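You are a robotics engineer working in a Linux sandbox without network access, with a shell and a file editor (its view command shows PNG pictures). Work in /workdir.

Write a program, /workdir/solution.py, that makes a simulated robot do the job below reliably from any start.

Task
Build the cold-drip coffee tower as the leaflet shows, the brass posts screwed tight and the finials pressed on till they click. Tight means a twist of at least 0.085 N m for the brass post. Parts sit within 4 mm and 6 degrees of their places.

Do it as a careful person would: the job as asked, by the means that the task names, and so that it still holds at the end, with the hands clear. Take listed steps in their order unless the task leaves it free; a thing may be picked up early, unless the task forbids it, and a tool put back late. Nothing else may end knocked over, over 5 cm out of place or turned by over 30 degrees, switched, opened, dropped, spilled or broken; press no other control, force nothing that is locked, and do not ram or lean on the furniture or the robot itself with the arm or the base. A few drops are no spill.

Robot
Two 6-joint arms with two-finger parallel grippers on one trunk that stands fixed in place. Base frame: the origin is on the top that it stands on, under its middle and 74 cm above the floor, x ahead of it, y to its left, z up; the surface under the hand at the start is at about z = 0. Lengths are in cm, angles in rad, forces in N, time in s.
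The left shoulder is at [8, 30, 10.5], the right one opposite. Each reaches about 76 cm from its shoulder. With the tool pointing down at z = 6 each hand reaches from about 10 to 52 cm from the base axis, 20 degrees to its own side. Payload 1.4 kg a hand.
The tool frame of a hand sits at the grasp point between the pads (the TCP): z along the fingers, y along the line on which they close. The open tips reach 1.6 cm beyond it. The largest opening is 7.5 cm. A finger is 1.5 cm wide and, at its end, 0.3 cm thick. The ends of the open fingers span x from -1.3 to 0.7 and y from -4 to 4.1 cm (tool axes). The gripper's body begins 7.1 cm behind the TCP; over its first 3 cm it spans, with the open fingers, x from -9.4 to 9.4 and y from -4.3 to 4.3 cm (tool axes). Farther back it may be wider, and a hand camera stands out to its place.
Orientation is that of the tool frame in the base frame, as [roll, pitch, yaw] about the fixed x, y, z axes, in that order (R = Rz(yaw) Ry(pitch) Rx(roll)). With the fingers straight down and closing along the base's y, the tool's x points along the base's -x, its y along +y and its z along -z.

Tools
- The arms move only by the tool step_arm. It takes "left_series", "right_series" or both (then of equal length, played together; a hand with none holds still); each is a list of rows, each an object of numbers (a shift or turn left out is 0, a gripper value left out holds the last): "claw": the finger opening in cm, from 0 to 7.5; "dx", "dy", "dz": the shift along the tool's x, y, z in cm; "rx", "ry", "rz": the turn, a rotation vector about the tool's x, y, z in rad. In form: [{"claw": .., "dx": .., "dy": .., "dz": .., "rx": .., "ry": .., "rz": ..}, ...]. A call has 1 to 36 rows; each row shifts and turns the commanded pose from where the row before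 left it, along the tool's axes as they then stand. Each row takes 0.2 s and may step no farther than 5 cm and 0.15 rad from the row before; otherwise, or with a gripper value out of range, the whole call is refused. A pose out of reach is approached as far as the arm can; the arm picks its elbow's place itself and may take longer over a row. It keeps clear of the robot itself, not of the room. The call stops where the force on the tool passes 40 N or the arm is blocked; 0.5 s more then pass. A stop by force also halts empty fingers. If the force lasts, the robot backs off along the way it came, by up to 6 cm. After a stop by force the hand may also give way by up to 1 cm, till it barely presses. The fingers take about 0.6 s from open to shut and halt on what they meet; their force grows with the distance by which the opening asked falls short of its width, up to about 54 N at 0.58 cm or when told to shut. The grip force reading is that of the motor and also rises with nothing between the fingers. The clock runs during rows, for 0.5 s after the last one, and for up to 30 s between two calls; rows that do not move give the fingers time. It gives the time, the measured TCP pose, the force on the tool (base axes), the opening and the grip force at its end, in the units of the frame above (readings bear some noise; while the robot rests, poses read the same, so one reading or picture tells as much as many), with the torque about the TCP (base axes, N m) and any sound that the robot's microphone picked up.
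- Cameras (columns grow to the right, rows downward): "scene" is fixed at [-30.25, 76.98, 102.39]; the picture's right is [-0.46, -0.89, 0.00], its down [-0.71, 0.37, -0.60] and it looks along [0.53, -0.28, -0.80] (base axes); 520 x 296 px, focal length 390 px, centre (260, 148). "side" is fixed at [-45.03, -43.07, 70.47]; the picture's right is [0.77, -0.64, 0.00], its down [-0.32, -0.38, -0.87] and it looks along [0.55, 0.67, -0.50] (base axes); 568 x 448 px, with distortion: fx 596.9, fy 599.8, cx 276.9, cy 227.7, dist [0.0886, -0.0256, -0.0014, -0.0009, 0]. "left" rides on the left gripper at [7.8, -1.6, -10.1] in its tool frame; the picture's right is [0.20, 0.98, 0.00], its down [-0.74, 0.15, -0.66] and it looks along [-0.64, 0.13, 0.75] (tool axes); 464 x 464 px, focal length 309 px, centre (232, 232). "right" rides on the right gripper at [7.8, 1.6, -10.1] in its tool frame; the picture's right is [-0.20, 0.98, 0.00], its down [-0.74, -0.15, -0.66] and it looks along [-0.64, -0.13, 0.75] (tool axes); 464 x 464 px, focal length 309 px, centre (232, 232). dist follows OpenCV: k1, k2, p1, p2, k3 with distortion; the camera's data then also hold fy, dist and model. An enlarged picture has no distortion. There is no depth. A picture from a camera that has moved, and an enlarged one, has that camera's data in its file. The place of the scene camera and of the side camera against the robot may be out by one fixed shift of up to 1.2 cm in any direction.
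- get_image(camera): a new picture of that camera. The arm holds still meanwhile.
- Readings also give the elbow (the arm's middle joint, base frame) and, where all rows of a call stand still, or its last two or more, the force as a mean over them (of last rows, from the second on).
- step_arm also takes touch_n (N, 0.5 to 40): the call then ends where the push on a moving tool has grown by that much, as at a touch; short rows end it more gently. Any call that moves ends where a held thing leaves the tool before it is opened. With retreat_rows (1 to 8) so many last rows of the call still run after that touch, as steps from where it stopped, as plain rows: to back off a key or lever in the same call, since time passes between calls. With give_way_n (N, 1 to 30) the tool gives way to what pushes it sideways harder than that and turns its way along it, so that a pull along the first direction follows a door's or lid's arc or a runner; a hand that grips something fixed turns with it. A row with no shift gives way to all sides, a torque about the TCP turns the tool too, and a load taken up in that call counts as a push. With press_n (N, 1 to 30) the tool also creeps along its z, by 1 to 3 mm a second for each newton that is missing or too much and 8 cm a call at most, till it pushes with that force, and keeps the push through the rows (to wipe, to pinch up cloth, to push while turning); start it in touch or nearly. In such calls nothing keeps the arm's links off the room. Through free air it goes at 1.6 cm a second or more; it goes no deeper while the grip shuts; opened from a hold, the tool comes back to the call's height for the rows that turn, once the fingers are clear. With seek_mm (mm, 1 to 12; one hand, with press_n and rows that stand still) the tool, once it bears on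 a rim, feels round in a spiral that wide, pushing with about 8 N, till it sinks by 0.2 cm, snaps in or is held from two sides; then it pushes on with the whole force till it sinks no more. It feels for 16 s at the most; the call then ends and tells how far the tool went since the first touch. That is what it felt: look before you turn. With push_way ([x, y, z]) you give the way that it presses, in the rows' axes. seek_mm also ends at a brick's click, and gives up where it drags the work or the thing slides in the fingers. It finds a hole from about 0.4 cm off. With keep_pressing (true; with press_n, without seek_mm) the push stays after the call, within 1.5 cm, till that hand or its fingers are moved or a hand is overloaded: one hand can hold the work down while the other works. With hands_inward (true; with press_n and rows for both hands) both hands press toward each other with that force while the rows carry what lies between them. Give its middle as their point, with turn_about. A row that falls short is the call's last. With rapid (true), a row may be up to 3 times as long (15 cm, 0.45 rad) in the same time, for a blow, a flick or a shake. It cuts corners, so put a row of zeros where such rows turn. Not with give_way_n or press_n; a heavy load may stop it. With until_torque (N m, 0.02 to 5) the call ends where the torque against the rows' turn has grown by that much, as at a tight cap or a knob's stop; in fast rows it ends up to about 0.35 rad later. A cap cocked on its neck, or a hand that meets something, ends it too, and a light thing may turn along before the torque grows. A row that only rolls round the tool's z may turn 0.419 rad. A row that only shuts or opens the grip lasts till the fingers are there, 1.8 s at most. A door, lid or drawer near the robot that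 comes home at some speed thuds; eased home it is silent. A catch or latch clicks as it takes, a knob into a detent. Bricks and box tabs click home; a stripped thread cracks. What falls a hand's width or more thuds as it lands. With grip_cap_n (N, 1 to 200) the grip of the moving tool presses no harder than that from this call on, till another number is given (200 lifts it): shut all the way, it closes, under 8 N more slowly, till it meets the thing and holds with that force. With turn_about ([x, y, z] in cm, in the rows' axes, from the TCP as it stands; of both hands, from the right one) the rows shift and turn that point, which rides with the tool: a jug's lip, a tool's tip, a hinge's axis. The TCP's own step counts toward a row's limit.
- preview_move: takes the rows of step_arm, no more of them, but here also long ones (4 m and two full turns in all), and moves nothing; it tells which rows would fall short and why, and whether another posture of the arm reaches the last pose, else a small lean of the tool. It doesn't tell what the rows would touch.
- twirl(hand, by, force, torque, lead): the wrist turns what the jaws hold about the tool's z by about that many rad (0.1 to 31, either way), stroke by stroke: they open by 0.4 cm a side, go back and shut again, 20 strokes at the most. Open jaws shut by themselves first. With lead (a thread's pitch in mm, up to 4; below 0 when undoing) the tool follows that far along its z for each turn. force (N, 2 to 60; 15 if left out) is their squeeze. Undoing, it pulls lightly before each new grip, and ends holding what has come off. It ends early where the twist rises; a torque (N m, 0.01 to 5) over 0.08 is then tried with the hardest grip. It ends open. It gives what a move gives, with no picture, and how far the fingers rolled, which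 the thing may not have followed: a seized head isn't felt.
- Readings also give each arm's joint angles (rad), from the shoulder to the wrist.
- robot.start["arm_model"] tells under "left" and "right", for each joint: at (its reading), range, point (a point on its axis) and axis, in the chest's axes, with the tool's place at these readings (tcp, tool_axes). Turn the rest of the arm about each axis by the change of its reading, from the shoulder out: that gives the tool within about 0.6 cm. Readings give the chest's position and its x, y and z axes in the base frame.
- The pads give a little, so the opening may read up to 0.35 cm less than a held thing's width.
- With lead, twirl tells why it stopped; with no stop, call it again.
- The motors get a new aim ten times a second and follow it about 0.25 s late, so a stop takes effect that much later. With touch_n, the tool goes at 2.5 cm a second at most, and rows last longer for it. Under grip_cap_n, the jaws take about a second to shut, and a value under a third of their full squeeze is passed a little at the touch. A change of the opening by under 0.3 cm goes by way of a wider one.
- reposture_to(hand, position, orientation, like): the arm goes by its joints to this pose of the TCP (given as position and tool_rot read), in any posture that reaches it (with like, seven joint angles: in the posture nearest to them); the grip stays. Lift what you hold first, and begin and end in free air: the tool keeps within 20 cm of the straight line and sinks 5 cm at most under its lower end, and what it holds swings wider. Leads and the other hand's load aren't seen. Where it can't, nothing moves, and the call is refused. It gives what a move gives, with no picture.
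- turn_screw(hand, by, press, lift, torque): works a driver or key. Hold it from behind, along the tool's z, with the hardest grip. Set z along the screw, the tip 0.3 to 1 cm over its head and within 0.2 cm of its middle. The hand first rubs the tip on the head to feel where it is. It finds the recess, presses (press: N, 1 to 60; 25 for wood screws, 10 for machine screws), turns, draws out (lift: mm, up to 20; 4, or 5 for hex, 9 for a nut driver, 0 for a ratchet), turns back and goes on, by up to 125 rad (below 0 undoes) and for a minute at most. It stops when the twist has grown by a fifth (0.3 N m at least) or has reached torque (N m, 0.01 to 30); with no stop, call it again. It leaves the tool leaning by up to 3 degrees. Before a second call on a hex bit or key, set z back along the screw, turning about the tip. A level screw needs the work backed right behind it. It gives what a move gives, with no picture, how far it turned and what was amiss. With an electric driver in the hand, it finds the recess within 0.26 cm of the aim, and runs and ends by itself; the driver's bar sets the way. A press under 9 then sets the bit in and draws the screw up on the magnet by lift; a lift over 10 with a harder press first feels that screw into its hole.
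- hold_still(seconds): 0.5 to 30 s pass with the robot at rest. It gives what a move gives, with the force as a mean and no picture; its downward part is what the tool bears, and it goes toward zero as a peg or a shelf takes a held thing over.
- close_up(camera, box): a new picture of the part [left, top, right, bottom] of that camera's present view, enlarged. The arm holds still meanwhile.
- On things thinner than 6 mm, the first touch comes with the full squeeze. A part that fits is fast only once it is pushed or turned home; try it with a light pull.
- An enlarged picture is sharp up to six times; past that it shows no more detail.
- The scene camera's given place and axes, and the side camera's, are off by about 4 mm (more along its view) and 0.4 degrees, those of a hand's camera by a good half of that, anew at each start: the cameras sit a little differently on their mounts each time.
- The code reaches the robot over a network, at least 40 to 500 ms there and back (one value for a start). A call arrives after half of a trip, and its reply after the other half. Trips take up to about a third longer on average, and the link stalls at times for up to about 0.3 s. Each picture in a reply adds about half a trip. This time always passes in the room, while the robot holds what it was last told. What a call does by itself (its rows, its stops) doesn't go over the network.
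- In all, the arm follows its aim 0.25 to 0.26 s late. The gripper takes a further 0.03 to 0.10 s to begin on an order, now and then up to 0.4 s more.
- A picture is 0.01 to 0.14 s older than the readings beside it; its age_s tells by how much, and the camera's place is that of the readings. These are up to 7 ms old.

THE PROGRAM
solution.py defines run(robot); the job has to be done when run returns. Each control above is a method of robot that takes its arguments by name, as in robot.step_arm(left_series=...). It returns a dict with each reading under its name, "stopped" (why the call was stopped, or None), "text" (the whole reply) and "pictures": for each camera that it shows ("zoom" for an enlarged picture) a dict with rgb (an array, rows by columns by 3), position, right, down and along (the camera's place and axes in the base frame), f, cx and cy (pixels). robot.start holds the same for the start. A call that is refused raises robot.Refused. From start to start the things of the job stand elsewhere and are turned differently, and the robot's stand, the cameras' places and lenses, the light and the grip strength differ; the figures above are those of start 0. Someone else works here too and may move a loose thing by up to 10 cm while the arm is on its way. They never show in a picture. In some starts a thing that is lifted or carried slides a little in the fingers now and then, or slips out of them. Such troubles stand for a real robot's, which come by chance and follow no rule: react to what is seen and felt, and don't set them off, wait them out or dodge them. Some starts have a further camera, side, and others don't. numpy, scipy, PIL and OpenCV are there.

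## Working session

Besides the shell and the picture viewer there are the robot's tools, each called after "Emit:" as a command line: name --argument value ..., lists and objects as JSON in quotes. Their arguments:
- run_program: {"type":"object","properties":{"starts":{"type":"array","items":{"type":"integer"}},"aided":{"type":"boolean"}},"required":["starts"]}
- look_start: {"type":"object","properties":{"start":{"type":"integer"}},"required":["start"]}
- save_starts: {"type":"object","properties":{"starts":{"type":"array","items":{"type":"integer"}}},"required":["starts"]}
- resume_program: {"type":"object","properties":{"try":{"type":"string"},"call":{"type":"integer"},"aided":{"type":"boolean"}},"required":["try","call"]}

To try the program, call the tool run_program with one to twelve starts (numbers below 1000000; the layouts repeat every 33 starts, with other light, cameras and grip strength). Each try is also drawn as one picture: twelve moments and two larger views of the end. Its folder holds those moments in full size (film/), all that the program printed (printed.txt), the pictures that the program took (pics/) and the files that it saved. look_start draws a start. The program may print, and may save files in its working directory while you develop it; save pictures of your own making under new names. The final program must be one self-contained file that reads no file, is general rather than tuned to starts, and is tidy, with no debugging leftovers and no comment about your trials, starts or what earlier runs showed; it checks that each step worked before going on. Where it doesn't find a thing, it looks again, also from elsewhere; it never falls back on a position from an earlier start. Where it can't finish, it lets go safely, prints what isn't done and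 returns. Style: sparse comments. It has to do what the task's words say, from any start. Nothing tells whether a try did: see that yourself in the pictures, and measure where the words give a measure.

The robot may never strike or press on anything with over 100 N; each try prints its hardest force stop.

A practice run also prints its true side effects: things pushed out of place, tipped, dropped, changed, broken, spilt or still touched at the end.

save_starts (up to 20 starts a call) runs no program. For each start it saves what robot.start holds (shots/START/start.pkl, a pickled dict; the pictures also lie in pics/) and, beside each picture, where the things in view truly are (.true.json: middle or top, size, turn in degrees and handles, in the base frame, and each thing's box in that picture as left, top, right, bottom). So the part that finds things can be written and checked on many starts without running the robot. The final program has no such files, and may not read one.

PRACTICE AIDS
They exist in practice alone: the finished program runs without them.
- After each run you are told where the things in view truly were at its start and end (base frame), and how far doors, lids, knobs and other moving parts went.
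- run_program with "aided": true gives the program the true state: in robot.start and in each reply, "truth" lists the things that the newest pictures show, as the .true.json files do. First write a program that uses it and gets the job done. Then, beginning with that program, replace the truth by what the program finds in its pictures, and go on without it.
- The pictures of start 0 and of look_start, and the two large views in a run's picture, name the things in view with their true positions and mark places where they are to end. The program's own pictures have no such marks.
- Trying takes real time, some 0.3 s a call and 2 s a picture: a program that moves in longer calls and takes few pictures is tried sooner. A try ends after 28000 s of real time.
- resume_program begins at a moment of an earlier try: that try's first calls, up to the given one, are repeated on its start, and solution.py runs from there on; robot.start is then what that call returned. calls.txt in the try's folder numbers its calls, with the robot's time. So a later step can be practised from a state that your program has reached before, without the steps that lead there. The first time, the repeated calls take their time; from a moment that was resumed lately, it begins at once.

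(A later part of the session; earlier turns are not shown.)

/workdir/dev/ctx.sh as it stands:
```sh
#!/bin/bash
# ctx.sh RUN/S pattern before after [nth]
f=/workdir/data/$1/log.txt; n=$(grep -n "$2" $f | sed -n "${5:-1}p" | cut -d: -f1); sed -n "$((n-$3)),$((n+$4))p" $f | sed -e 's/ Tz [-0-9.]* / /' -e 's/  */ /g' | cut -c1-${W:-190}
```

```bash
cd /workdir && cat src/c_arm.py src/e_plan.py src/g_grip.py
```

```text
# ---------------------------------------------------------------- the robot

FRICTION = np.array([1.5, 2.2, 2.7, 8.8, 8.0, 8.7]) * 1e-3
STIFFNESS = np.array([300, 300, 450, 15, 17, 9]) * 100.0
BACKLASH = np.array([2.5e-3, 0, 0, 0, 0, 0])
SLOP = spread(0.045, 0.045, 0.13, 0.13)
# joint offsets, shift and tilt of the foot, and the bend of four joints under the hand's weight
ARM_MEAN = np.r_[np.zeros(10), -0.014, 2.4e-4, 0, 3e-4, 3e-4]
ARM_SIGMA = np.r_[0.012, 0.012, 0.02, 0.055, 0.035, 0.035, 2, 2, 2, 0.003, 0.005, 1e-4, 1e-4, 3e-4, 4e-4]


def levers(frames):
    return np.r_[-UP, np.cross(apply(frames[6], (-4.4, 0, -9)), -UP)] @ joint_twists(frames)


def pushing(q, frames, point, force):
    """The angles to ask for so that the soft joints, standing at q, push that point straight down with that force."""
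    return q - force * np.r_[UP, np.cross(point, UP)] @ joint_twists(frames) / STIFFNESS


class Arm:
    """An arm: its readings, its command and the errors that lie between the readings and its true pose."""

    def __init__(self, est, side, reply):
        self.est, self.side, self.foot = est, side, foot_of(side)
        self.block, self.slop = est.grow(ARM_SIGMA), est.grow(SLOP)
        self.q, self.play, self.load = joints_for(side, hand_pose((40, 29.7 * SIDES[side], 13), 0, 0)), 0.0, None
        home = links(side, self.q)[6]
        est.measure((adjoint(at(-home[:3, 3])) @ self.jacobian())[:3], home[:3, 3] - self.position(), [0.2] * 3)
        self.read(reply)
        self.lose_command()

    def read(self, reply):
        side, s = self.side, SIDES[self.side]
        self.reading = frame(Rotation.from_euler('xyz', reply[side + '_tool_rot']).as_matrix(), reply[side + '_position'])
        a = reply[side + '_joint angles']
        q = np.array([-s * a[0], a[1], a[3] - np.pi / 2, a[4], s * (a[5] - np.pi / 2), -s * a[6]])
        other = joints_for(side, self.reading)
        if other is not None and norm(other - q) < 0.02:
            q = (q + other) / 2
        moved = norm(q - self.q)
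        if moved > 1e-3:
            keep = 0.65 * np.exp(-moved / 0.5)
            self.est.fade(self.slop, keep, SLOP * np.sqrt(1 - keep ** 2))
        self.play = np.clip(self.play + (q - self.q)[0] / BACKLASH[0], -1, 1)
        self.q, self.width, self.force = q, reply[side + '_width'], np.array(reply[side + '_contact_force'])

    def errors(self, frames):
        """The true frame of the foot, and how far the joints stand from their readings."""
        x = self.est.x[self.block] + ARM_MEAN
        return at(x[6:9]) @ about(self.foot, (x[9], x[10], 0)), x[:6] + np.r_[0, x[11:], 0] * levers(frames)

    def frames(self):
        stand, offsets = self.errors(links(self.side, self.q))
        return [stand @ M for M in links(self.side, self.q + offsets - BACKLASH * self.play)]

    def slop_frame(self):
        x = self.est.x[self.slop]
        return frame(rot(x[3:]), x[:3])

    def pose(self):
        return self.frames()[6] @ self.slop_frame()

    def position(self):
        return self.pose()[:3, 3]

    def jacobian(self):
        frames, J = self.frames(), np.zeros((6, len(self.est.x)))
        twists = joint_twists(frames)
        J[:, self.block] = np.c_[twists, adjoint(at(self.foot))[:, :5], (twists * levers(frames))[:, 1:5]]
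        J[:, self.slop] = adjoint(frames[6])
        return J

    def aim(self, M):
        """The readings at which the tool truly lies at M, or None."""
        stand, offsets = self.errors(links(self.side, self.q))
        q = joints_for(self.side, inverse(stand) @ M @ inverse(self.slop_frame()))
        return None if q is None else q - self.errors(links(self.side, q))[1]

    def rows(self, path):
        """The rows that lead through these joint angles, with each joint led by its friction and backlash."""
        rows, way, play, last = [], np.zeros(6), self.play, self.q - BACKLASH * self.play
        for q in path:
            way = np.clip(way + (q - last) / 2e-3, -1, 1)
            play = np.clip(play + 2 * (q - last)[0] / BACKLASH[0], -1, 1)
            M, last = links(self.side, q + FRICTION * way + BACKLASH * play)[6], q
            D = inverse(self.command) @ M
            pieces = int(max(norm(D[:3, 3]) / 4.9, norm(rotvec(D[:3, :3])) / 0.147)) + 1
            for A, B in itertools.pairwise(between(self.command, M, u) for u in np.linspace(0, 1, pieces + 1)):
                D = inverse(A) @ B
                rows.append(dict(zip(('dx', 'dy', 'dz', 'rx', 'ry', 'rz'), map(float, np.r_[D[:3, 3], rotvec(D[:3, :3])]))))
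            self.command = frame(rot(rotvec(M[:3, :3])), M[:3, 3])
        self.expected = links(self.side, last + BACKLASH * play)[6]
        return rows

    def lose_command(self):
        """After a stop the command lies near the reading."""
        self.command, self.free_moves = self.reading, 0

    def learn_command(self):
        """A free move that ends off its aim tells where the command really lies."""
        self.free_moves = 1 if norm((self.reading - self.expected)[:3, 3]) > 1 else self.free_moves + 1
        self.command = between(self.command, self.reading @ inverse(self.expected) @ self.command, max(0.8 / self.free_moves, 0.2))

    def blocks(self):
        return arm_blocks(self.side, self.frames(), self.width)


def camera_pose(data):
    u, _, v = np.linalg.svd(np.array([data['right'], data['down'], data['along']]).T)
    return frame(u @ v, data['position'])


def stitched(tiles):
    """One picture from enlarged parts of the same view."""
    scale = [tiles[0]['f'] / tile['f'] for tile in tiles]
    corners = np.array([k * np.array([-t['cx'], -t['cy'], t['rgb'].shape[1] - t['cx'], t['rgb'].shape[0] - t['cy']])
                        for k, t in zip(scale, tiles)])
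    low = corners[:, :2].min(0)
    size = tuple(int(n) for n in corners[:, 2:].max(0) - low)
    rgb, known = np.zeros((size[1], size[0], 3), np.uint8), np.zeros(size[::-1], bool)
    for k, tile, corner in zip(scale, tiles, corners):
        A = np.c_[np.eye(2) * k, corner[:2] - low + (k - 1) / 2]
        covered = cv2.warpAffine(np.ones(tile['rgb'].shape[:2], np.uint8), A, size, flags=cv2.INTER_NEAREST) > 0
        rgb[covered] = cv2.warpAffine(np.ascontiguousarray(tile['rgb']), A, size, borderMode=cv2.BORDER_REPLICATE)[covered]
        known |= covered
    return dict(tiles[0], rgb=rgb, cx=-low[0], cy=-low[1], known=known)


# ---------------------------------------------------------------- keeping clear

def surface(kind):
    rings = []
    for x, y, z0, z1, r0, r1, bore, _ in SHAPES[kind]:
        wall = [(r0 + (r1 - r0) * u, z0 + (z1 - z0) * u) for u in np.linspace(0, 1, int(z1 - z0 + 1.9))]
        top = [(r, z1) for r in np.arange(bore, r1 - 0.2, 1.3)]
        rings += [np.c_[[x, y] + circle(r, n), np.full(n, z)] for r, z in wall + top for n in [int(6 * r + 5)]]
    return np.vstack(rings)


def hull_of(kind):
    return Block([(*p, z) for s in SHAPES[kind] for z in s[2:4] for p in s[:2] + circle(s[4] * 1.02, 16)])


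SURFACE, HULL = {kind: surface(kind) for kind in SHAPES}, {kind: hull_of(kind) for kind in SHAPES}
PLATES = np.array([(x, y * s, 0.5) for x in range(2, 10) for y in range(20, 41) for s in (1, -1)], float)
MAST_BALLS = np.array([(*p, z, 0.9) for r, z in ((4.7, 1), (4.7, 2.5), (4.7, 4), (3.6, 6), (2.6, 8)) for p in circle(r, 22)]
                      + [(*p, 3.0) for p in np.linspace((1, 0, 8), (-16, 0, 55), 40)] + [(*p, 2.5) for p in MAST[2].samples])
PROBES = np.array([(0, 0, 8), (9, 0, -11), (-9, 0, -7), (0, 7, 0), (0, -7, 0)], float)
FOLDED = np.array([0, -0.15, -0.85, 1.25, 0, 0])
PARKS = [np.array([swing, *fold, 0, 0]) for swing in np.arange(-105, 106, 15) * DEG
         for fold in (FOLDED[1:4], (-0.2, -0.2, 1.4), (-0.3, 0.15, 1.4), (-0.6, 0.2, 1.3))]
ROOMY, FAR, CRUISE = 1.8, 5.0, 7.4


def robot_points(blocks):
    return np.vstack([apply(M, block.samples) for block, M in blocks])


class Space:
    """What one arm has to keep clear of: the things, the table, the rest of the robot and the fence."""

    def __init__(self, arm, things, robot, fence, spare, daring):
        self.arm, self.side, self.spare = arm, arm.side, spare
        self.fence, self.girth = fence - (0, 0, daring), 5 - 0.25 * daring
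        self.points = np.vstack([things, robot, MAST_BALLS[:, :3]])
        self.radii = np.r_[np.zeros(len(things)), np.full(len(robot), 2.0), MAST_BALLS[:, 3]]
        self.squares = (self.points ** 2).sum(1)
        self.stand, self.offsets = arm.errors(links(arm.side, arm.q))
        self.to_arm = inverse(self.stand)

    def frames(self, q):
        return [self.stand @ M for M in links(self.side, q + self.offsets)]

    def aim(self, M):
        q = joints_for(self.side, self.to_arm @ M)
        return None if q is None or leeway(q - self.offsets) < self.spare else q - self.offsets

    def body(self, q):
        """Points on the moving pieces of the arm."""
        pieces = arm_blocks(self.side, self.frames(q), OPEN)
        return robot_points(pieces[:-4] + pieces[-3:])

    def rooms(self, q, width, load=None, ground=0.0):
        """How far the arm and its load, a (kind, pose in the tool's frame), are from things, fence and ground."""
        frames = self.frames(q)
        pieces = arm_blocks(self.side, frames, width)
        hand = pieces[:-4] + ([(HULL[load[0]], frames[6] @ load[1])] if load else [])
        pieces, least = hand + pieces[-3:], FAR
        corners = [apply(M, block.corners) for block, M in pieces]
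        beyond = (np.vstack(corners)[:, :2] @ self.fence[:, :2].T + self.fence[:, 2]).max()
        own = np.vstack([self.arm.foot - np.outer(range(-2, 10, 2), UP), apply(frames[1], np.outer(range(4, 28, 3), UP))])
        centres = np.array([M[:3, :3] @ block.centre + M[:3, 3] for block, M in pieces])
        squares = self.squares - 2 * centres @ self.points.T + (centres ** 2).sum(1)[:, None]
        for k, (block, M) in enumerate(pieces):
            near = np.flatnonzero(squares[k] < (block.radius + least + 3) ** 2)
            if len(near):
                least = min(least, (block.distance((self.points[near] - M[:3, 3]) @ M[:3, :3]) - self.radii[near]).min())
            if k < len(hand):
                least = min(least, block.distance((own - M[:3, 3]) @ M[:3, :3]).min() - self.girth)
        return np.array([least, 6.5 - beyond, np.vstack(corners[:-3] + corners[-1:])[:, 2].min() - ground])

    def clearance(self, *posture):
        return self.rooms(*posture).min()

    def column(self, M, pivot, heights, plumb):
        """Tool poses and joint angles straight up from M. Above plumb the tool may lean about pivot to stay in reach."""
        way, lean = [], 0.0
        for height in heights:
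            while (q := self.aim(pose := raised(about(pivot, -lean * M[:3, 1]) @ M, height))) is None:
                lean += 3 * DEG
                if height <= plumb or lean > 40 * DEG:
                    return None
            way.append((pose, q))
        return way

    def route(self, goal, width, load=None, ground=0.0):
        """A clear path from where the arm stands, as a list of joint angles, or None."""
        def probes(q):
            return apply(links(self.side, q)[6], PROBES)

        def gap(a, b):
            return norm(a - b, axis=-1).max(-1)

        def spare(q):
            if leeway(q) < min(leeway(start) - 0.02, 0):
                return -1
            needed = np.full(3, ROOMY)
            for rooms, p in ends:
                away = gap(probes(q), p)
                needed = np.minimum(needed, np.maximum(rooms + 0.15 * away, np.minimum(rooms + (0.6 * away, 0, 0), 0.4)) - 0.3)
            return (self.rooms(q, width, load, ground) - needed).min()

        def free(a, b):
            length = sum(itertools.starmap(gap, itertools.pairwise(probes(q) for q in np.linspace(a, b, 5)))) + 1e-6
            if length > 8 and spare((a + b) / 2) < 0:
                return False
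            u = 0.5 / length
            while u < 1:
                room = spare(a + u * (b - a))
                if room < 0:
                    return False
                u += (room + 0.9) / length
            return True

        def shortened(path):
            for i, j in sorted(itertools.combinations(range(len(path)), 2), key=lambda pair: pair[0] - pair[1]):
                if j > i + 1 and free(path[i], path[j]):
                    return shortened(path[:i + 1] + path[j:])
            return path

        start = self.arm.q
        ends = [(self.rooms(q, width, load, ground), probes(q)) for q in (start, goal)]
        if ends[1][0][0] < 0:
            return None
        if free(start, goal):
            return [start, goal]
        rng, trees = np.random.default_rng(0), [[[start]], [[goal]]]
        for turn in range(700):
            tree, other = trees[turn % 2], trees[1 - turn % 2]
            stem = tree[rng.integers(len(tree))] if turn % 3 else [start + rng.random() * (goal - start)]
            q = self.near(stem[-1], rng, 3 + 14 * rng.random())
            if q is None or spare(q) < 0.2:
                continue
            stem = min(tree, key=lambda path: travel(path[-1], q))
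            if free(stem[-1], q):
                tree.append(stem + [q])
                link = min(other, key=lambda path: travel(path[-1], q))
                if free(q, link[-1]):
                    path = tree[-1] + link[::-1]
                    return shortened(path[::-1] if turn % 2 else path)
        return None

    def near(self, q, rng, distance):
        """A random pose near that of q, mostly higher up and nearer to the foot."""
        M = self.frames(q)[6]
        inward = unit((self.arm.foot - M[:3, 3]) * [1, 1, 0])
        shift = distance * (0.55 * rng.normal(size=3) + 0.6 * UP + 0.3 * inward)
        M = at(shift) @ about(M[:3, 3], UP * rng.normal() * distance * 0.025) @ M
        way = self.column(about(M[:3, 3], M[:3, 1] * rng.normal() * distance * 0.015) @ M, M[:3, 3], [0], -1)
        return way and way[0][1]


def leeway(q):
    """How far the joints are from their limits, from a stretched arm and from postures where two axes fall in line."""
    pitch = q[1] + q[2]
    wrist = 2 + UPPER_ARM * np.sin(q[1]) + FOREARM @ (np.cos(pitch), 0, np.sin(pitch)) + WRIST * np.cos(pitch + q[3])
    return min(slack(q), (wrist - 5.8) / 20, 1.41 - abs(q[4]), 0.7 * (q[2] + 1.23))


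def travel(a, b):
    return norm((a - b) * [1.3, 1.3, 1, 0.7, 0.6, 0.5])


def paced(side, path, step, turn):
    """Joint angles, one for each row, at most step cm and turn rad apart and slower where a leg begins and ends.

    Each leg of the path is given by its end or by all of its points."""
    rows, last = [], path[0]
    for leg in path[1:]:
        leg = np.vstack([last, leg]) if np.ndim(leg) == 2 else np.linspace(last, leg, 9)
        poses = [links(side, q)[6] for q in leg]
        steps = [max(norm(B[:3, 3] - A[:3, 3]) / step, norm(rotvec(A[:3, :3].T @ B[:3, :3])) / turn, 1e-6)
                 for A, B in itertools.pairwise(poses)]
        total = sum(steps)
        shares = np.r_[0.5, np.ones(int(total)), 0.5, 0.2] if total > 0.6 else np.ones(1)
        marks = np.cumsum(shares) / shares.sum() * total
        rows += list(np.array([np.interp(marks, np.r_[0, np.cumsum(steps)], angles) for angles in leg.T]).T)
        last = leg[-1]
    return rows


# ---------------------------------------------------------------- grips and places

# the height of the fingertips over the part's bottom, and its width between them
GRIPS = {
    'brass': (6.4, 1.7), 'black': (6.4, 1.7), 'valve': (7.55, 0.98), 'finial': (0.45, 1.8), 'filter': (2.85, 1.08),
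    'collar': (0.8, 5.6), 'spreader': (0.8, 4.8), 'lid': (0.8, 5.8), 'beaker': (6.2, 5.6), 'narrow': (3.7, 4.8),
    'wide': (4.3, 5.8), 'deck': (0.15, 5.2),
}
# heights over the seat: where the part enters something, where it is let go, where it is free; and how far the fingers open
SEATS = {
    'brass': ([0.82], 0, 6.7, 1.6), 'beaker': ([1.15], 0, 14.0, 0.9), 'collar': ([0.7], 0, 7.3, 0.9),
    'deck': ([2.6], 0, 4.6, 2.0), 'narrow': ([1.55], 0, 5.0, 1.6), 'filter': ([4.8], 0.8, 6.6, 0.6),
    'spreader': ([0.7], 0, 2.8, 1.4), 'black': ([1.6], 0, 6.0, 1.4), 'finial': ([1.2], 0.2, 3.3, 1.4),
    'wide': ([1.75], 0, 5.0, 1.4), 'valve': ([1.7], 0, 7.9, 1.4), 'lid': ([3.2, 0.7], 0, 4.8, 1.4),
}
# how far from its bottom a lying part is held
WAISTS = {'brass': 6.2, 'black': 6.2, 'valve': 8.25, 'finial': 1.2, 'filter': 3.15, 'beaker': 4.6, 'narrow': 4.2, 'wide': 4.5}
TIPS = [(-0.6, 0, 1.6), (0.7, 0, 1.6)]
LEANS = np.array([-32, -24, -16, -8, 0, 4, 10, 16, 22, 28, 34, 40, 45, 50, 56]) * DEG
HEADINGS = np.arange(0, 360, 6) * DEG
HOVER, THREAD, TOUCH, TIGHT = 0.45, 0.33, 8, 2.5


def grip_of(kind, lean, side=0):
    """The tool's pose in the frame of the part. A deck is held by its rim and its middle hole, on either side."""
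    M = hand_pose((0, 0, 0), 0, lean)
    return at((-apply(M, PINCH)[0], 4.5 * side, GRIPS[kind][0] - apply(M, TIPS)[:, 2].min())) @ M


def grips_of(kind):
    if kind == 'deck':
        return [(lean, grip_of(kind, lean, side)) for lean in LEANS[LEANS >= 0] for side in (1, -1)]
    return [(lean, grip_of(kind, lean)) for lean in LEANS]


def lying_grips(kind):
    """The grips on a part that lies with its top ahead of the hand or behind it."""
    grips = []
    for lean, tilt in itertools.product(np.array([-44, -34, -20, 0, 20, 32, 42, 50]) * DEG, (LYING[kind], -LYING[kind])):
        rest, M = frame(ry(tilt), UP * lift_of(kind, abs(tilt))), hand_pose((0, 0, 0), 0, lean)
        x, _, z = apply(rest, UP * WAISTS[kind])
        if kind != 'filter' or -85 * DEG < lean + tilt < 125 * DEG:  # else the fingers meet its disc
            grips.append((lean, inverse(rest) @ at((x - apply(M, PINCH)[0], 0, max(0.4 * z, z - 1.2) - apply(M, TIPS)[:, 2].min())) @ M))
    return grips


def levelled(grip):
    return frame(rz(-heading_of(grip))) @ grip


class Place:
    """Where a part rests, given in a parent's frame, and the way up from there. A lying part's top points to yaw."""

    def __init__(self, kind, parent, offset, way=None, tilt=0.0, yaw=None):
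        self.kind, self.parent, self.offset, self.tilt, self.yaw = kind, parent, np.array(offset, float), tilt, yaw
        self.entries, self.floor, self.top, gap = self.way = way or SEATS[kind]
        self.opening, self.plumb, self.lift = min(GRIPS[kind][1] + gap, OPEN), self.entries[0] + HOVER + 0.1, lift_of(kind, tilt)

    def point(self):
        M = self.parent.pose() if self.parent else np.eye(4)
        mouth = apply(M, self.offset + UP * (0 if self.tilt else self.entries[-1]))
        return np.r_[mouth[:2], max(apply(M, self.offset)[2], self.lift)]

    def headings(self, grip, wanted):
        return wanted if self.yaw is None else np.array([self.yaw + np.pi * (levelled(grip)[0, 2] < 0)])

    def holding(self, point, heading, grip):
        """The pose of the tool that holds the part at that point."""
        grip = levelled(grip)
        return frame(rz(heading) @ ry(np.copysign(self.tilt, grip[0, 2])), point) @ grip

    def heights(self):
        stages = np.linspace(self.floor, self.plumb, int(self.plumb / 2) + 2), np.linspace(self.plumb, self.top, int(self.top / 2) + 2)
        return np.r_[stages[0], stages[1][1:]]


def open_way(kind, z, depth):
    """The way up from a place that is not on the tower."""
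    return [depth], 0, max(CRUISE + ROOMY - z, HEIGHT[kind] - GRIPS[kind][0] + ROOMY), 2.4


def place_of(part):
    M = part.pose()
    if lies(M):
        return Place(part.kind, part, (0, 0, 0), open_way(part.kind, 0, 0.3), tilt_of(M), np.arctan2(M[1, 2], M[0, 2]))
    depth = 1.7 if RADIUS[part.kind] < 1 and M[2, 3] > 0.5 else 0.3
    return Place(part.kind, part, (0, 0, 0), part.way or open_way(part.kind, M[2, 3], depth))


class Station:
    """One way for a hand to hold a part at a place and to rise from it."""

    def __init__(self, space, place, heading, grip, point=None, whim=0.0):
        self.space, self.arm, self.place, self.grip, self.heights = space, space.arm, place, grip, place.heights()
        self.heading, self.point = place.headings(grip, [heading])[0], place.point() if point is None else point
        point, M = self.point, place.holding(self.point, self.heading, grip)
        self.way, self.cost = space.column(M, point, self.heights, place.plumb), np.inf
        if self.way:
            self.poses, self.top = [pose for pose, _ in self.way], self.way[-1][1]
            q = self.way[0][1]
            self.leeway = min(leeway(q) for height, (_, q) in zip(self.heights, self.way) if height <= place.plumb)
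            self.cost = (5 * max(0.2 - self.leeway, 0) + 0.25 * (q[4] ** 2 + q[5] ** 2) + (norm((point - self.arm.foot)[:2]) / 50) ** 2
                         + norm(rotvec(M[:3, :3].T @ self.poses[-1][:3, :3])) + TIGHT * (self.leeway < 0.08) + whim)
            if place.kind == 'finial' and place.way is SEATS['finial']:
                self.cost += 20 * max(0.06 - slack(pushing(q, space.frames(q), point, 18)), 0)

    def rooms(self):
        rooms = []
        for height, (_, q) in zip(self.heights, self.way or []):
            load = (self.place.kind, inverse(self.grip)) if height > self.place.plumb + 0.5 else None
            rooms.append(self.space.clearance(q, self.place.opening, load))
            if rooms[-1] < -0.1:
                break
        return np.array(rooms or [-1])

    def price(self):
        """The cost, with that of passing close to things."""
        least, short = self.rooms.min(), np.maximum(1.4 - self.rooms, 0) ** 2
        return self.cost + 2 * short.mean() + 2 * short.max() + TIGHT * (least < 0.3) if least > 0.05 else np.inf

    def pose_at(self, height):
        k = np.interp(height, self.heights, range(len(self.heights)))
        return between(self.poses[int(k)], self.poses[int(np.ceil(k))], k % 1)

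    def tight(self):
        return self.leeway < 0.08 or self.rooms.min() < 0.3


def stations(space, place, grip, headings, whim):
    """Those that are in reach, by their number among the headings."""
    point, headings = place.point(), place.headings(grip, headings)
    facing = (np.abs(wrap(headings - bearing(space.side, point))) < 2.3) & (norm(point - space.arm.foot) < 80)
    found = {k: Station(space, place, headings[k], grip, point, whim()) for k in np.flatnonzero(facing)}
    return {k: station for k, station in found.items() if station.way}


def best_of(group, limit=np.inf):
    """The station with the least price, if that is under the limit."""
    best = None
    for station in sorted(group, key=lambda station: station.cost):
        if station.cost < limit and station.price < limit:
            best, limit = station, station.price
    return best


def best_pair(options):
    """Of (extra cost, stations to take at, stations to set down at) options, the cheapest two stations, or None."""
    best, least = None, np.inf
    options = [(extra + min(s.cost for s in starts), extra, starts, ends) for extra, starts, ends in options if starts and ends]
    for bound, extra, starts, ends in sorted(options, key=lambda option: option[0] + min(s.cost for s in option[3])):
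        end = best_of(ends, least - bound)
        start = end and best_of(starts, least - extra - end.price)
        if start:
            best, least = (start, end), extra + start.price + end.price
    return best
```

```bash
cd /workdir && cat dev/wrap.py | head -150; W=200 dev/ctx.sh 026/25 "out of reach" 14 22
```

```text
# ======== development wrapper ========
import pickle, sys, time, traceback, io, os, json
np.set_printoptions(precision=2, suppress=True, linewidth=200)
_G = globals()
CFG = dict(until=99, resume=None, views=True, calls=1000, pics=290, cpu=420); _T0 = [0]
#CFG#
_NAMES={'tall glass beaker':'beaker','beaker collar':'collar','narrow coffee glass':'narrow','stemmed steel filter':'filter','steel drip spreader':'spreader','wide water glass':'wide','wooden water lid':'lid','brass drip valve':'valve','round deck':'deck','black post':'black','brass post':'brass','brass finial':'finial'}
class _P(pickle.Pickler):
    def persistent_id(s, o):
        if isinstance(o, type) and _G.get(o.__name__) is o and o.__module__ == Bench.__module__: return o.__name__
        if isinstance(o, Spy): return '@robot'
class _U(pickle.Unpickler):
    robot = None
    def persistent_load(s, n): return s.robot if n == '@robot' else _G[n]
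def _dump(o, f):
    with open(f, 'wb') as h: _P(h).dump(o)
def _load(f, robot=None):
    u = _U(open(f, 'rb')); u.robot = robot; return u.load()
_LOG = [None]
def log(*a):
    if _LOG[0] is None: _LOG[0] = open('log.txt', 'w', buffering=1)
    _print(*a, file=_LOG[0])
_print = print
def print(*a):
    log('##', *a)
class Spy:
    def __init__(s, robot):
        s.r, s.start, s.Refused, s.n, s.t, s.truth, s.pics = robot, robot.start, robot.Refused, 0, 0, None, 0
    def __getattr__(s, name):
        def f(**kw):
            if s.n > CFG['calls'] or s.pics > CFG['pics'] or time.process_time() - _T0[0] > CFG['cpu']: raise KeyError('dev cap')
            r = getattr(s.r, name)(**kw); s.n += 1
            if 'time_s' in r: s.t = r['time_s']
            if name in ('get_image', 'close_up'): s.truth = r.get('truth'); s.pics += 1
            else:
                side = 'left' if 'left_series' in kw else 'right'
                extra = [l for l in r["text"].split("\n") if l and "joints allow" not in l and not l.startswith(('right_', 'left_', 'chest', 'time', 'truth'))]
                rows = kw.get(side + '_series', [])
                log(f'   {s.n} t{s.t:.0f} {name[:4]} {side[0]} n{len(rows)}', 'claw %.1f' % rows[0]['claw'] if rows and 'claw' in rows[0] else '', {k: v for k, v in kw.items() if 'series' not in k} or '',
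                    r[side + '_position'], 'F', r[side + '_contact_force'], 'Tz', r[side + '_wrist_torque'][2], 'w', r[side + '_width'], r[side + '_finger_force'], r['stopped'] or '', ' | '.join(extra)[:300])
            return r
        return f
def _draw(pic, lines, blocks=()):
    sc = 1.5 if pic.size.max() < 700 else 1
    im = cv2.resize(pic.rgb[:, :, ::-1], None, fx=sc, fy=sc, interpolation=cv2.INTER_CUBIC)
    im = np.ascontiguousarray(np.clip(255 * (np.clip(im, 0, 255) / 255.) ** 0.75, 0, 255).astype(np.uint8))
    for l in lines:
        for x, y in l.uv: cv2.circle(im, (int((x * sc - .5) * 16), int((y * sc - .5) * 16)), 9, (0, 255, 0) if l.quality > .42 else (0, 0, 255), -1, cv2.LINE_AA, 4)
        cv2.putText(im, '%s %.2f' % (l.part.kind[:5], l.quality), tuple(int(v) for v in np.clip(l.uv.max(0) * sc, 0, im.shape[1] - 70)), 0, 0.4, (255, 255, 0), 1)
    return im
def _true(b, part):
    c = [t for t in b.robot.truth or [] if _NAMES.get(t['name']) == part.kind]
    c = [(norm(np.array(t['centre']) - apply(part.pose(), UP * (HEIGHT[part.kind] if part.kind != 'base' else 0) / 2)), t) for t in c]
    return min(c, key=lambda a: a[0])[1] if c else None
Picture.__getstate__ = lambda s: {k: v for k, v in s.__dict__.items() if k not in ('rgb', 'smooth', 'levels', 'known')}
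def _ps(s, d): s.__dict__.update(d); s.known = np.ones(s.size[::-1], bool)
Picture.__setstate__ = _ps
def _pc(s):
    o = Picture.__new__(Picture); o.__dict__.update(s.__dict__); return o
Picture.__copy__ = _pc
_MOVES = []
_rows = Arm.rows
def rows(a, path):
    out = _rows(a, path); a.dbg = (a.q.copy(), np.array(path), joints_for(a.side, a.command)); return out
Arm.rows = rows
_play = Bench.play
def play(b, arm, path, *a, **k):
    out = _play(b, arm, path, *a, **k)
    _MOVES.append(dict(n=b.robot.n, side=arm.side, q0=arm.dbg[0], path=arm.dbg[1][-4:], cmd=arm.dbg[2], q=arm.q.copy(), F=arm.force, free=k.get('free', True), rest=k.get('rest', 0), stopped=out, load=arm.load and arm.load.kind, play=arm.play, expected=arm.expected, reading=arm.reading, moves=arm.free_moves)); arm.dbg = None
    return out
Bench.play = play
_study = Bench.study
def study(b, name, data):
    if CFG['views']:
        os.makedirs('looks', exist_ok=True)
        _dump((b, name, dict(data, rgb=None) if name in SIDES else data, b.robot.pics, b.robot.truth), 'looks/%04d.pkl' % b.robot.n)
    t0 = time.process_time(); out = _study(b, name, data)
    log(f'   {b.robot.n} look {name} f{data["f"]:.0f} cpu{time.process_time() - t0:.1f}', ' '.join('%s%s:%.2f/%d' % (p.kind[:5], p.state[0].upper(), l.quality, 100 * len(l.uv) / l.whole) for p, l in out.items()) or 'REJECTED', 'MISSING' if b.missing() else '', *[p.kind for p in b.missing()])
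    for p in out:
        if p.state == 'held' and (t := _true(b, p)): log('      held est-true', p.middle() - t['centre'], 'tilt est %.1f true' % (tilt_of(p.pose()) / DEG), t['tilt'], 'true', t['centre'])
    if CFG['views']:
        os.makedirs('views', exist_ok=True)
        cv2.imwrite('views/%04d.jpg' % b.robot.n, _draw(Picture(b.cameras[name], data), out.values()), [cv2.IMWRITE_JPEG_QUALITY, 80])
    return out
Bench.study = study
def _say(x):
    if isinstance(x, Station): return 'St(%s %s h%.0f lean%.0f cost%.1f at %s)' % (x.arm.side[0], x.place.kind, wrap(x.heading) / DEG, np.arctan2(levelled(x.grip)[0, 2], -x.grip[2, 2]) / DEG, x.price, x.point) + (' tilt%.0f' % (x.place.tilt / DEG) if x.place.tilt else '')
    if isinstance(x, Place): return 'Place(%s %s)' % (x.kind, x.point())
    if isinstance(x, Part): return 'Part(%s %s tilt %.1f)' % (x.kind, x.position(), tilt_of(x.pose()) / DEG)
    if isinstance(x, Arm): return x.side
    if isinstance(x, (float, np.floating)): return '%.2f' % x
    if isinstance(x, tuple) and isinstance(x[-1], np.ndarray): return _say(x[0]) + str(x[1][[0, -1]] / DEG)
    if isinstance(x, (list, tuple)) and x and isinstance(x[0], Station): return '[%s .. %s]' % (_say(x[0]), _say(x[-1]))
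    if isinstance(x, list) and x and isinstance(x[0], Place): return _say(x[0])
    if isinstance(x, (bool, int, str, type(None))) or isinstance(x, np.ndarray) and x.size < 4: return str(x)
    return ''
def _trace(cls, name, after=None):
    f = getattr(cls, name)
    def g(b, *a, **k):
        t0 = time.process_time()
        if after is not _off: log(f' > {name}', *map(_say, a))
        out = f(b, *a, **k)
        if after: log(f' < {name}', _say(out), after(b, *a), 'cpu%.1f' % (time.process_time() - t0))
        return out
    setattr(cls, name, g)
def _off(b, st, *a):
    p = st.arm.load
    return 'off %s h %.2f tilt %.1f' % (p.position() - st.place.point(), b.height_over(st), tilt_of(p.pose()) / DEG) if p else ''
for _n in ('take', 'set_down', 'tighten', 'put_aside', 'find_tower', 'peek', 'lose', 'press_home', 'carry'): _trace(Builder, _n)
for _n in ('line_up', 'lower', 'twist'): _trace(Builder, _n, _off)
for _n in ('plan', 'plan_strokes'): _trace(Builder, _n, lambda *a: '')
_trace(Builder, 'confirm', lambda b, arm, p, pl, *a: 'miss %s tilt %.1f' % (p.relative()[:3, 3] - pl.offset, tilt_of(p.relative()) / DEG))
_take = Builder.take
_DROP = dict(steps=set(), k=-1)
def take(b, station):
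    _take(b, station)
    if _DROP['k'] not in _DROP['steps'] or station.place.kind != LEAFLET[_DROP['k']]: return
    _DROP['steps'].discard(_DROP['k']); arm = station.arm; part = arm.load; rng = np.random.default_rng(b.robot.n)
    space, load = b.space(arm), (part.kind, part.relative())
    spots = [s for s in b.free_spots(5, [arm]) if s[0] > 17][:8] or b.free_spots(2, [arm])
    for _ in range(3000):
        tilt = rng.uniform(*{'finial': (70, 110), 'filter': (100, 140)}.get(part.kind, (50, 90))) * DEG
        N = at(spots[rng.integers(len(spots))] + UP * rng.uniform(4, 9), rng.uniform(0, 6.3)) @ frame(ry(tilt) @ rz(rng.uniform(0, 6.3))) @ at(-UP * HEIGHT[part.kind] / 2)
        q = space.aim(N @ inverse(load[1]))
        if q is not None and abs((N @ inverse(load[1]))[2, 1]) < 0.5 and space.clearance(q, 7.5, load) > 1.2:
            try: b.go(arm, q); break
            except Trouble: pass
    log('INJECT', part.kind, part.middle(), 'tilt %.0f' % (tilt_of(part.pose()) / DEG))
    b.claw(arm, min(arm.width + 2.5, 7.5)); b.call('hold_still', seconds=1.5)
    load, arm.load = arm.load, None
    way = b.space(arm, spare=0).column(arm.pose(), arm.position(), [3, 7], -1)
    if way: b.follow(arm, [p for p, _ in way])
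    b.claw(arm, 0); arm.load = load; b.check_load(arm)
Builder.take = take
def run(robot):
    if CFG.get('drops'):
        S = int(os.getcwd().split('start')[-1].split('_')[0]); rng = np.random.default_rng(S)
        kinds = rng.choice(CFG.get('kinds') or list(LYING), CFG['drops'], replace=False)
        _DROP['steps'] = {int(rng.choice([i for i, x in enumerate(LEAFLET) if x == k])) for k in kinds}
    spy = Spy(robot); steps = list(LEAFLET); b = None
    try:
        if CFG['resume']:
            S = int(os.getcwd().split('start')[-1].split('_')[0]); run_, k = CFG['resume'][S]
            b, steps, spy.n = _load('/workdir/runs/%03d_start%d/ck%02d.pkl' % (run_, S, k), spy)
        else:
            b = Builder(spy); b.survey(); b.find_studs()
            log('SURVEY', spy.n, 't', spy.t, 'pics', spy.pics, 'cpu %.0f' % time.process_time(), *[_say(p) for p in b.parts], 'yaw %.1f' % (yaw_of(b.base.pose()) / DEG))
        while True:
 623 t1079 step l n1 claw 2.4 [36.16, 27.06, 28.94] F [1.7, -0.5, 1.0] w 2.37 0.0 
 624 t1081 step l n7 [35.84, 27.03, 37.03] F [1.9, -0.8, 2.7] w 2.37 0.0 
 > confirm left Part(valve [36.6 26.91 21.15] tilt 0.2) Place(valve [36.6 26.9 21.15])
 625 look left f309 cpu0.2 wideB:0.68/28 valveB:0.82/33 
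 < confirm None miss [ 0.01 0.04 -0.09] tilt 1.5 cpu0.2
STEP 18 lid call 625 t 1081.1 cpu 98
 > carry Place(lid [5.48 9.15 0. ]) Place(lid [36.6 26.91 27.35])
 > plan Place(lid [5.48 9.15 0. ]) Place(lid [36.6 26.91 27.35])
 < plan [St(l lid h-66 lean45 cost1.1 at [5.48 9.15 0. ]) .. St(l lid h-6 lean45 cost1.5 at [36.6 26.91 27.35])] cpu0.4
 > take St(l lid h-66 lean45 cost1.1 at [5.48 9.15 0. ])
 626 t1085 step l n13 claw 7.5 [6.95, 10.97, 10.94] F [1.1, -0.7, 1.3] w 7.51 0.1 
 627 look left f309 cpu0.2 lidL:0.83/42 
 628 t1088 step l n8 [7.02, 10.72, 3.8] F [0.7, -0.9, 1.7] w 7.51 0.0 
 629 look left f309 cpu0.1 lidL:0.73/100 
 630 t1089 step l n5 [7.02, 10.75, 3.42] F [-0.7, -0.7, 1.7] w 7.51 0.0 left hand out of reach, approached as far as the arm can: row 2 (row 2: the arm would meet the robot's body; short by 0.9 cm and
 631 t1091 step l n6 [6.98, 10.47, 11.23] F [0.9, 1.4, -2.3] w 7.51 0.0 
## the left arm was stopped: out of reach; trying again
 > carry Place(lid [5.54 9.1 0.03]) Place(lid [36.6 26.91 27.35])
 > plan Place(lid [5.54 9.1 0.03]) Place(lid [36.6 26.91 27.35])
 < plan [St(l lid h-72 lean45 cost1.4 at [5.54 9.1 0.03]) .. St(l lid h-6 lean45 cost1.6 at [36.6 26.91 27.35])] cpu0.4
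 > take St(l lid h-72 lean45 cost1.4 at [5.54 9.1 0.03])
 632 t1092 step l n3 claw 7.5 [7.03, 10.85, 10.99] F [-0.9, -1.9, 2.4] w 7.51 0.0 
 633 look left f309 cpu0.2 lidL:0.83/37 
 634 t1094 step l n8 [6.83, 10.89, 8.87] F [0.6, -0.9, 2.1] w 7.51 0.1 left hand out of reach, approached as far as the arm can: row 3 (row 3: the arm would meet the robot's body; short by 1.2 cm and 
 635 t1095 step l n4 [7.07, 10.54, 11.12] F [-0.4, 0.2, -2.6] w 7.51 0.1 
## the left arm was stopped: out of reach; trying again
 > carry Place(lid [5.54 9.1 0.02]) Place(lid [36.6 26.92 27.35])
 > plan Place(lid [5.54 9.1 0.02]) Place(lid [36.6 26.92 27.35])
 < plan [St(l lid h-66 lean45 cost1.2 at [5.54 9.1 0.02]) .. St(l lid h-6 lean45 cost1.7 at [36.6 26.92 27.35])] cpu0.5
 > take St(l lid h-66 lean45 cost1.2 at [5.54 9.1 0.02])
 636 t1097 step l n3 claw 7.5 [6.81, 10.56, 11.0] F [2.3, 0.8, -2.9] w 7.51 0.0 
 637 look left f309 cpu0.1 lidL:0.85/38 
 638 t1099 step l n8 [7.01, 10.72, 3.76] F [-1.0, 1.6, 2.1] w 7.51 0.1 
 639 look left f309 cpu0.1 lidL:0.73/100 
 640 t1100 step l n4 [6.98, 10.67, 3.46] F [-1.2, -1.1, 1.4] w 7.51 0.0 left hand out of reach, approached as far as the arm can: row 1 (row 1: the arm would meet the robot's body; short by 0.6 cm and
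 641 t1102 step l n6 [7.09, 10.63, 11.16] F [0.6, 1.9, -2.3] w 7.51 0.1 
## the left arm was stopped: out of reach; trying again
```

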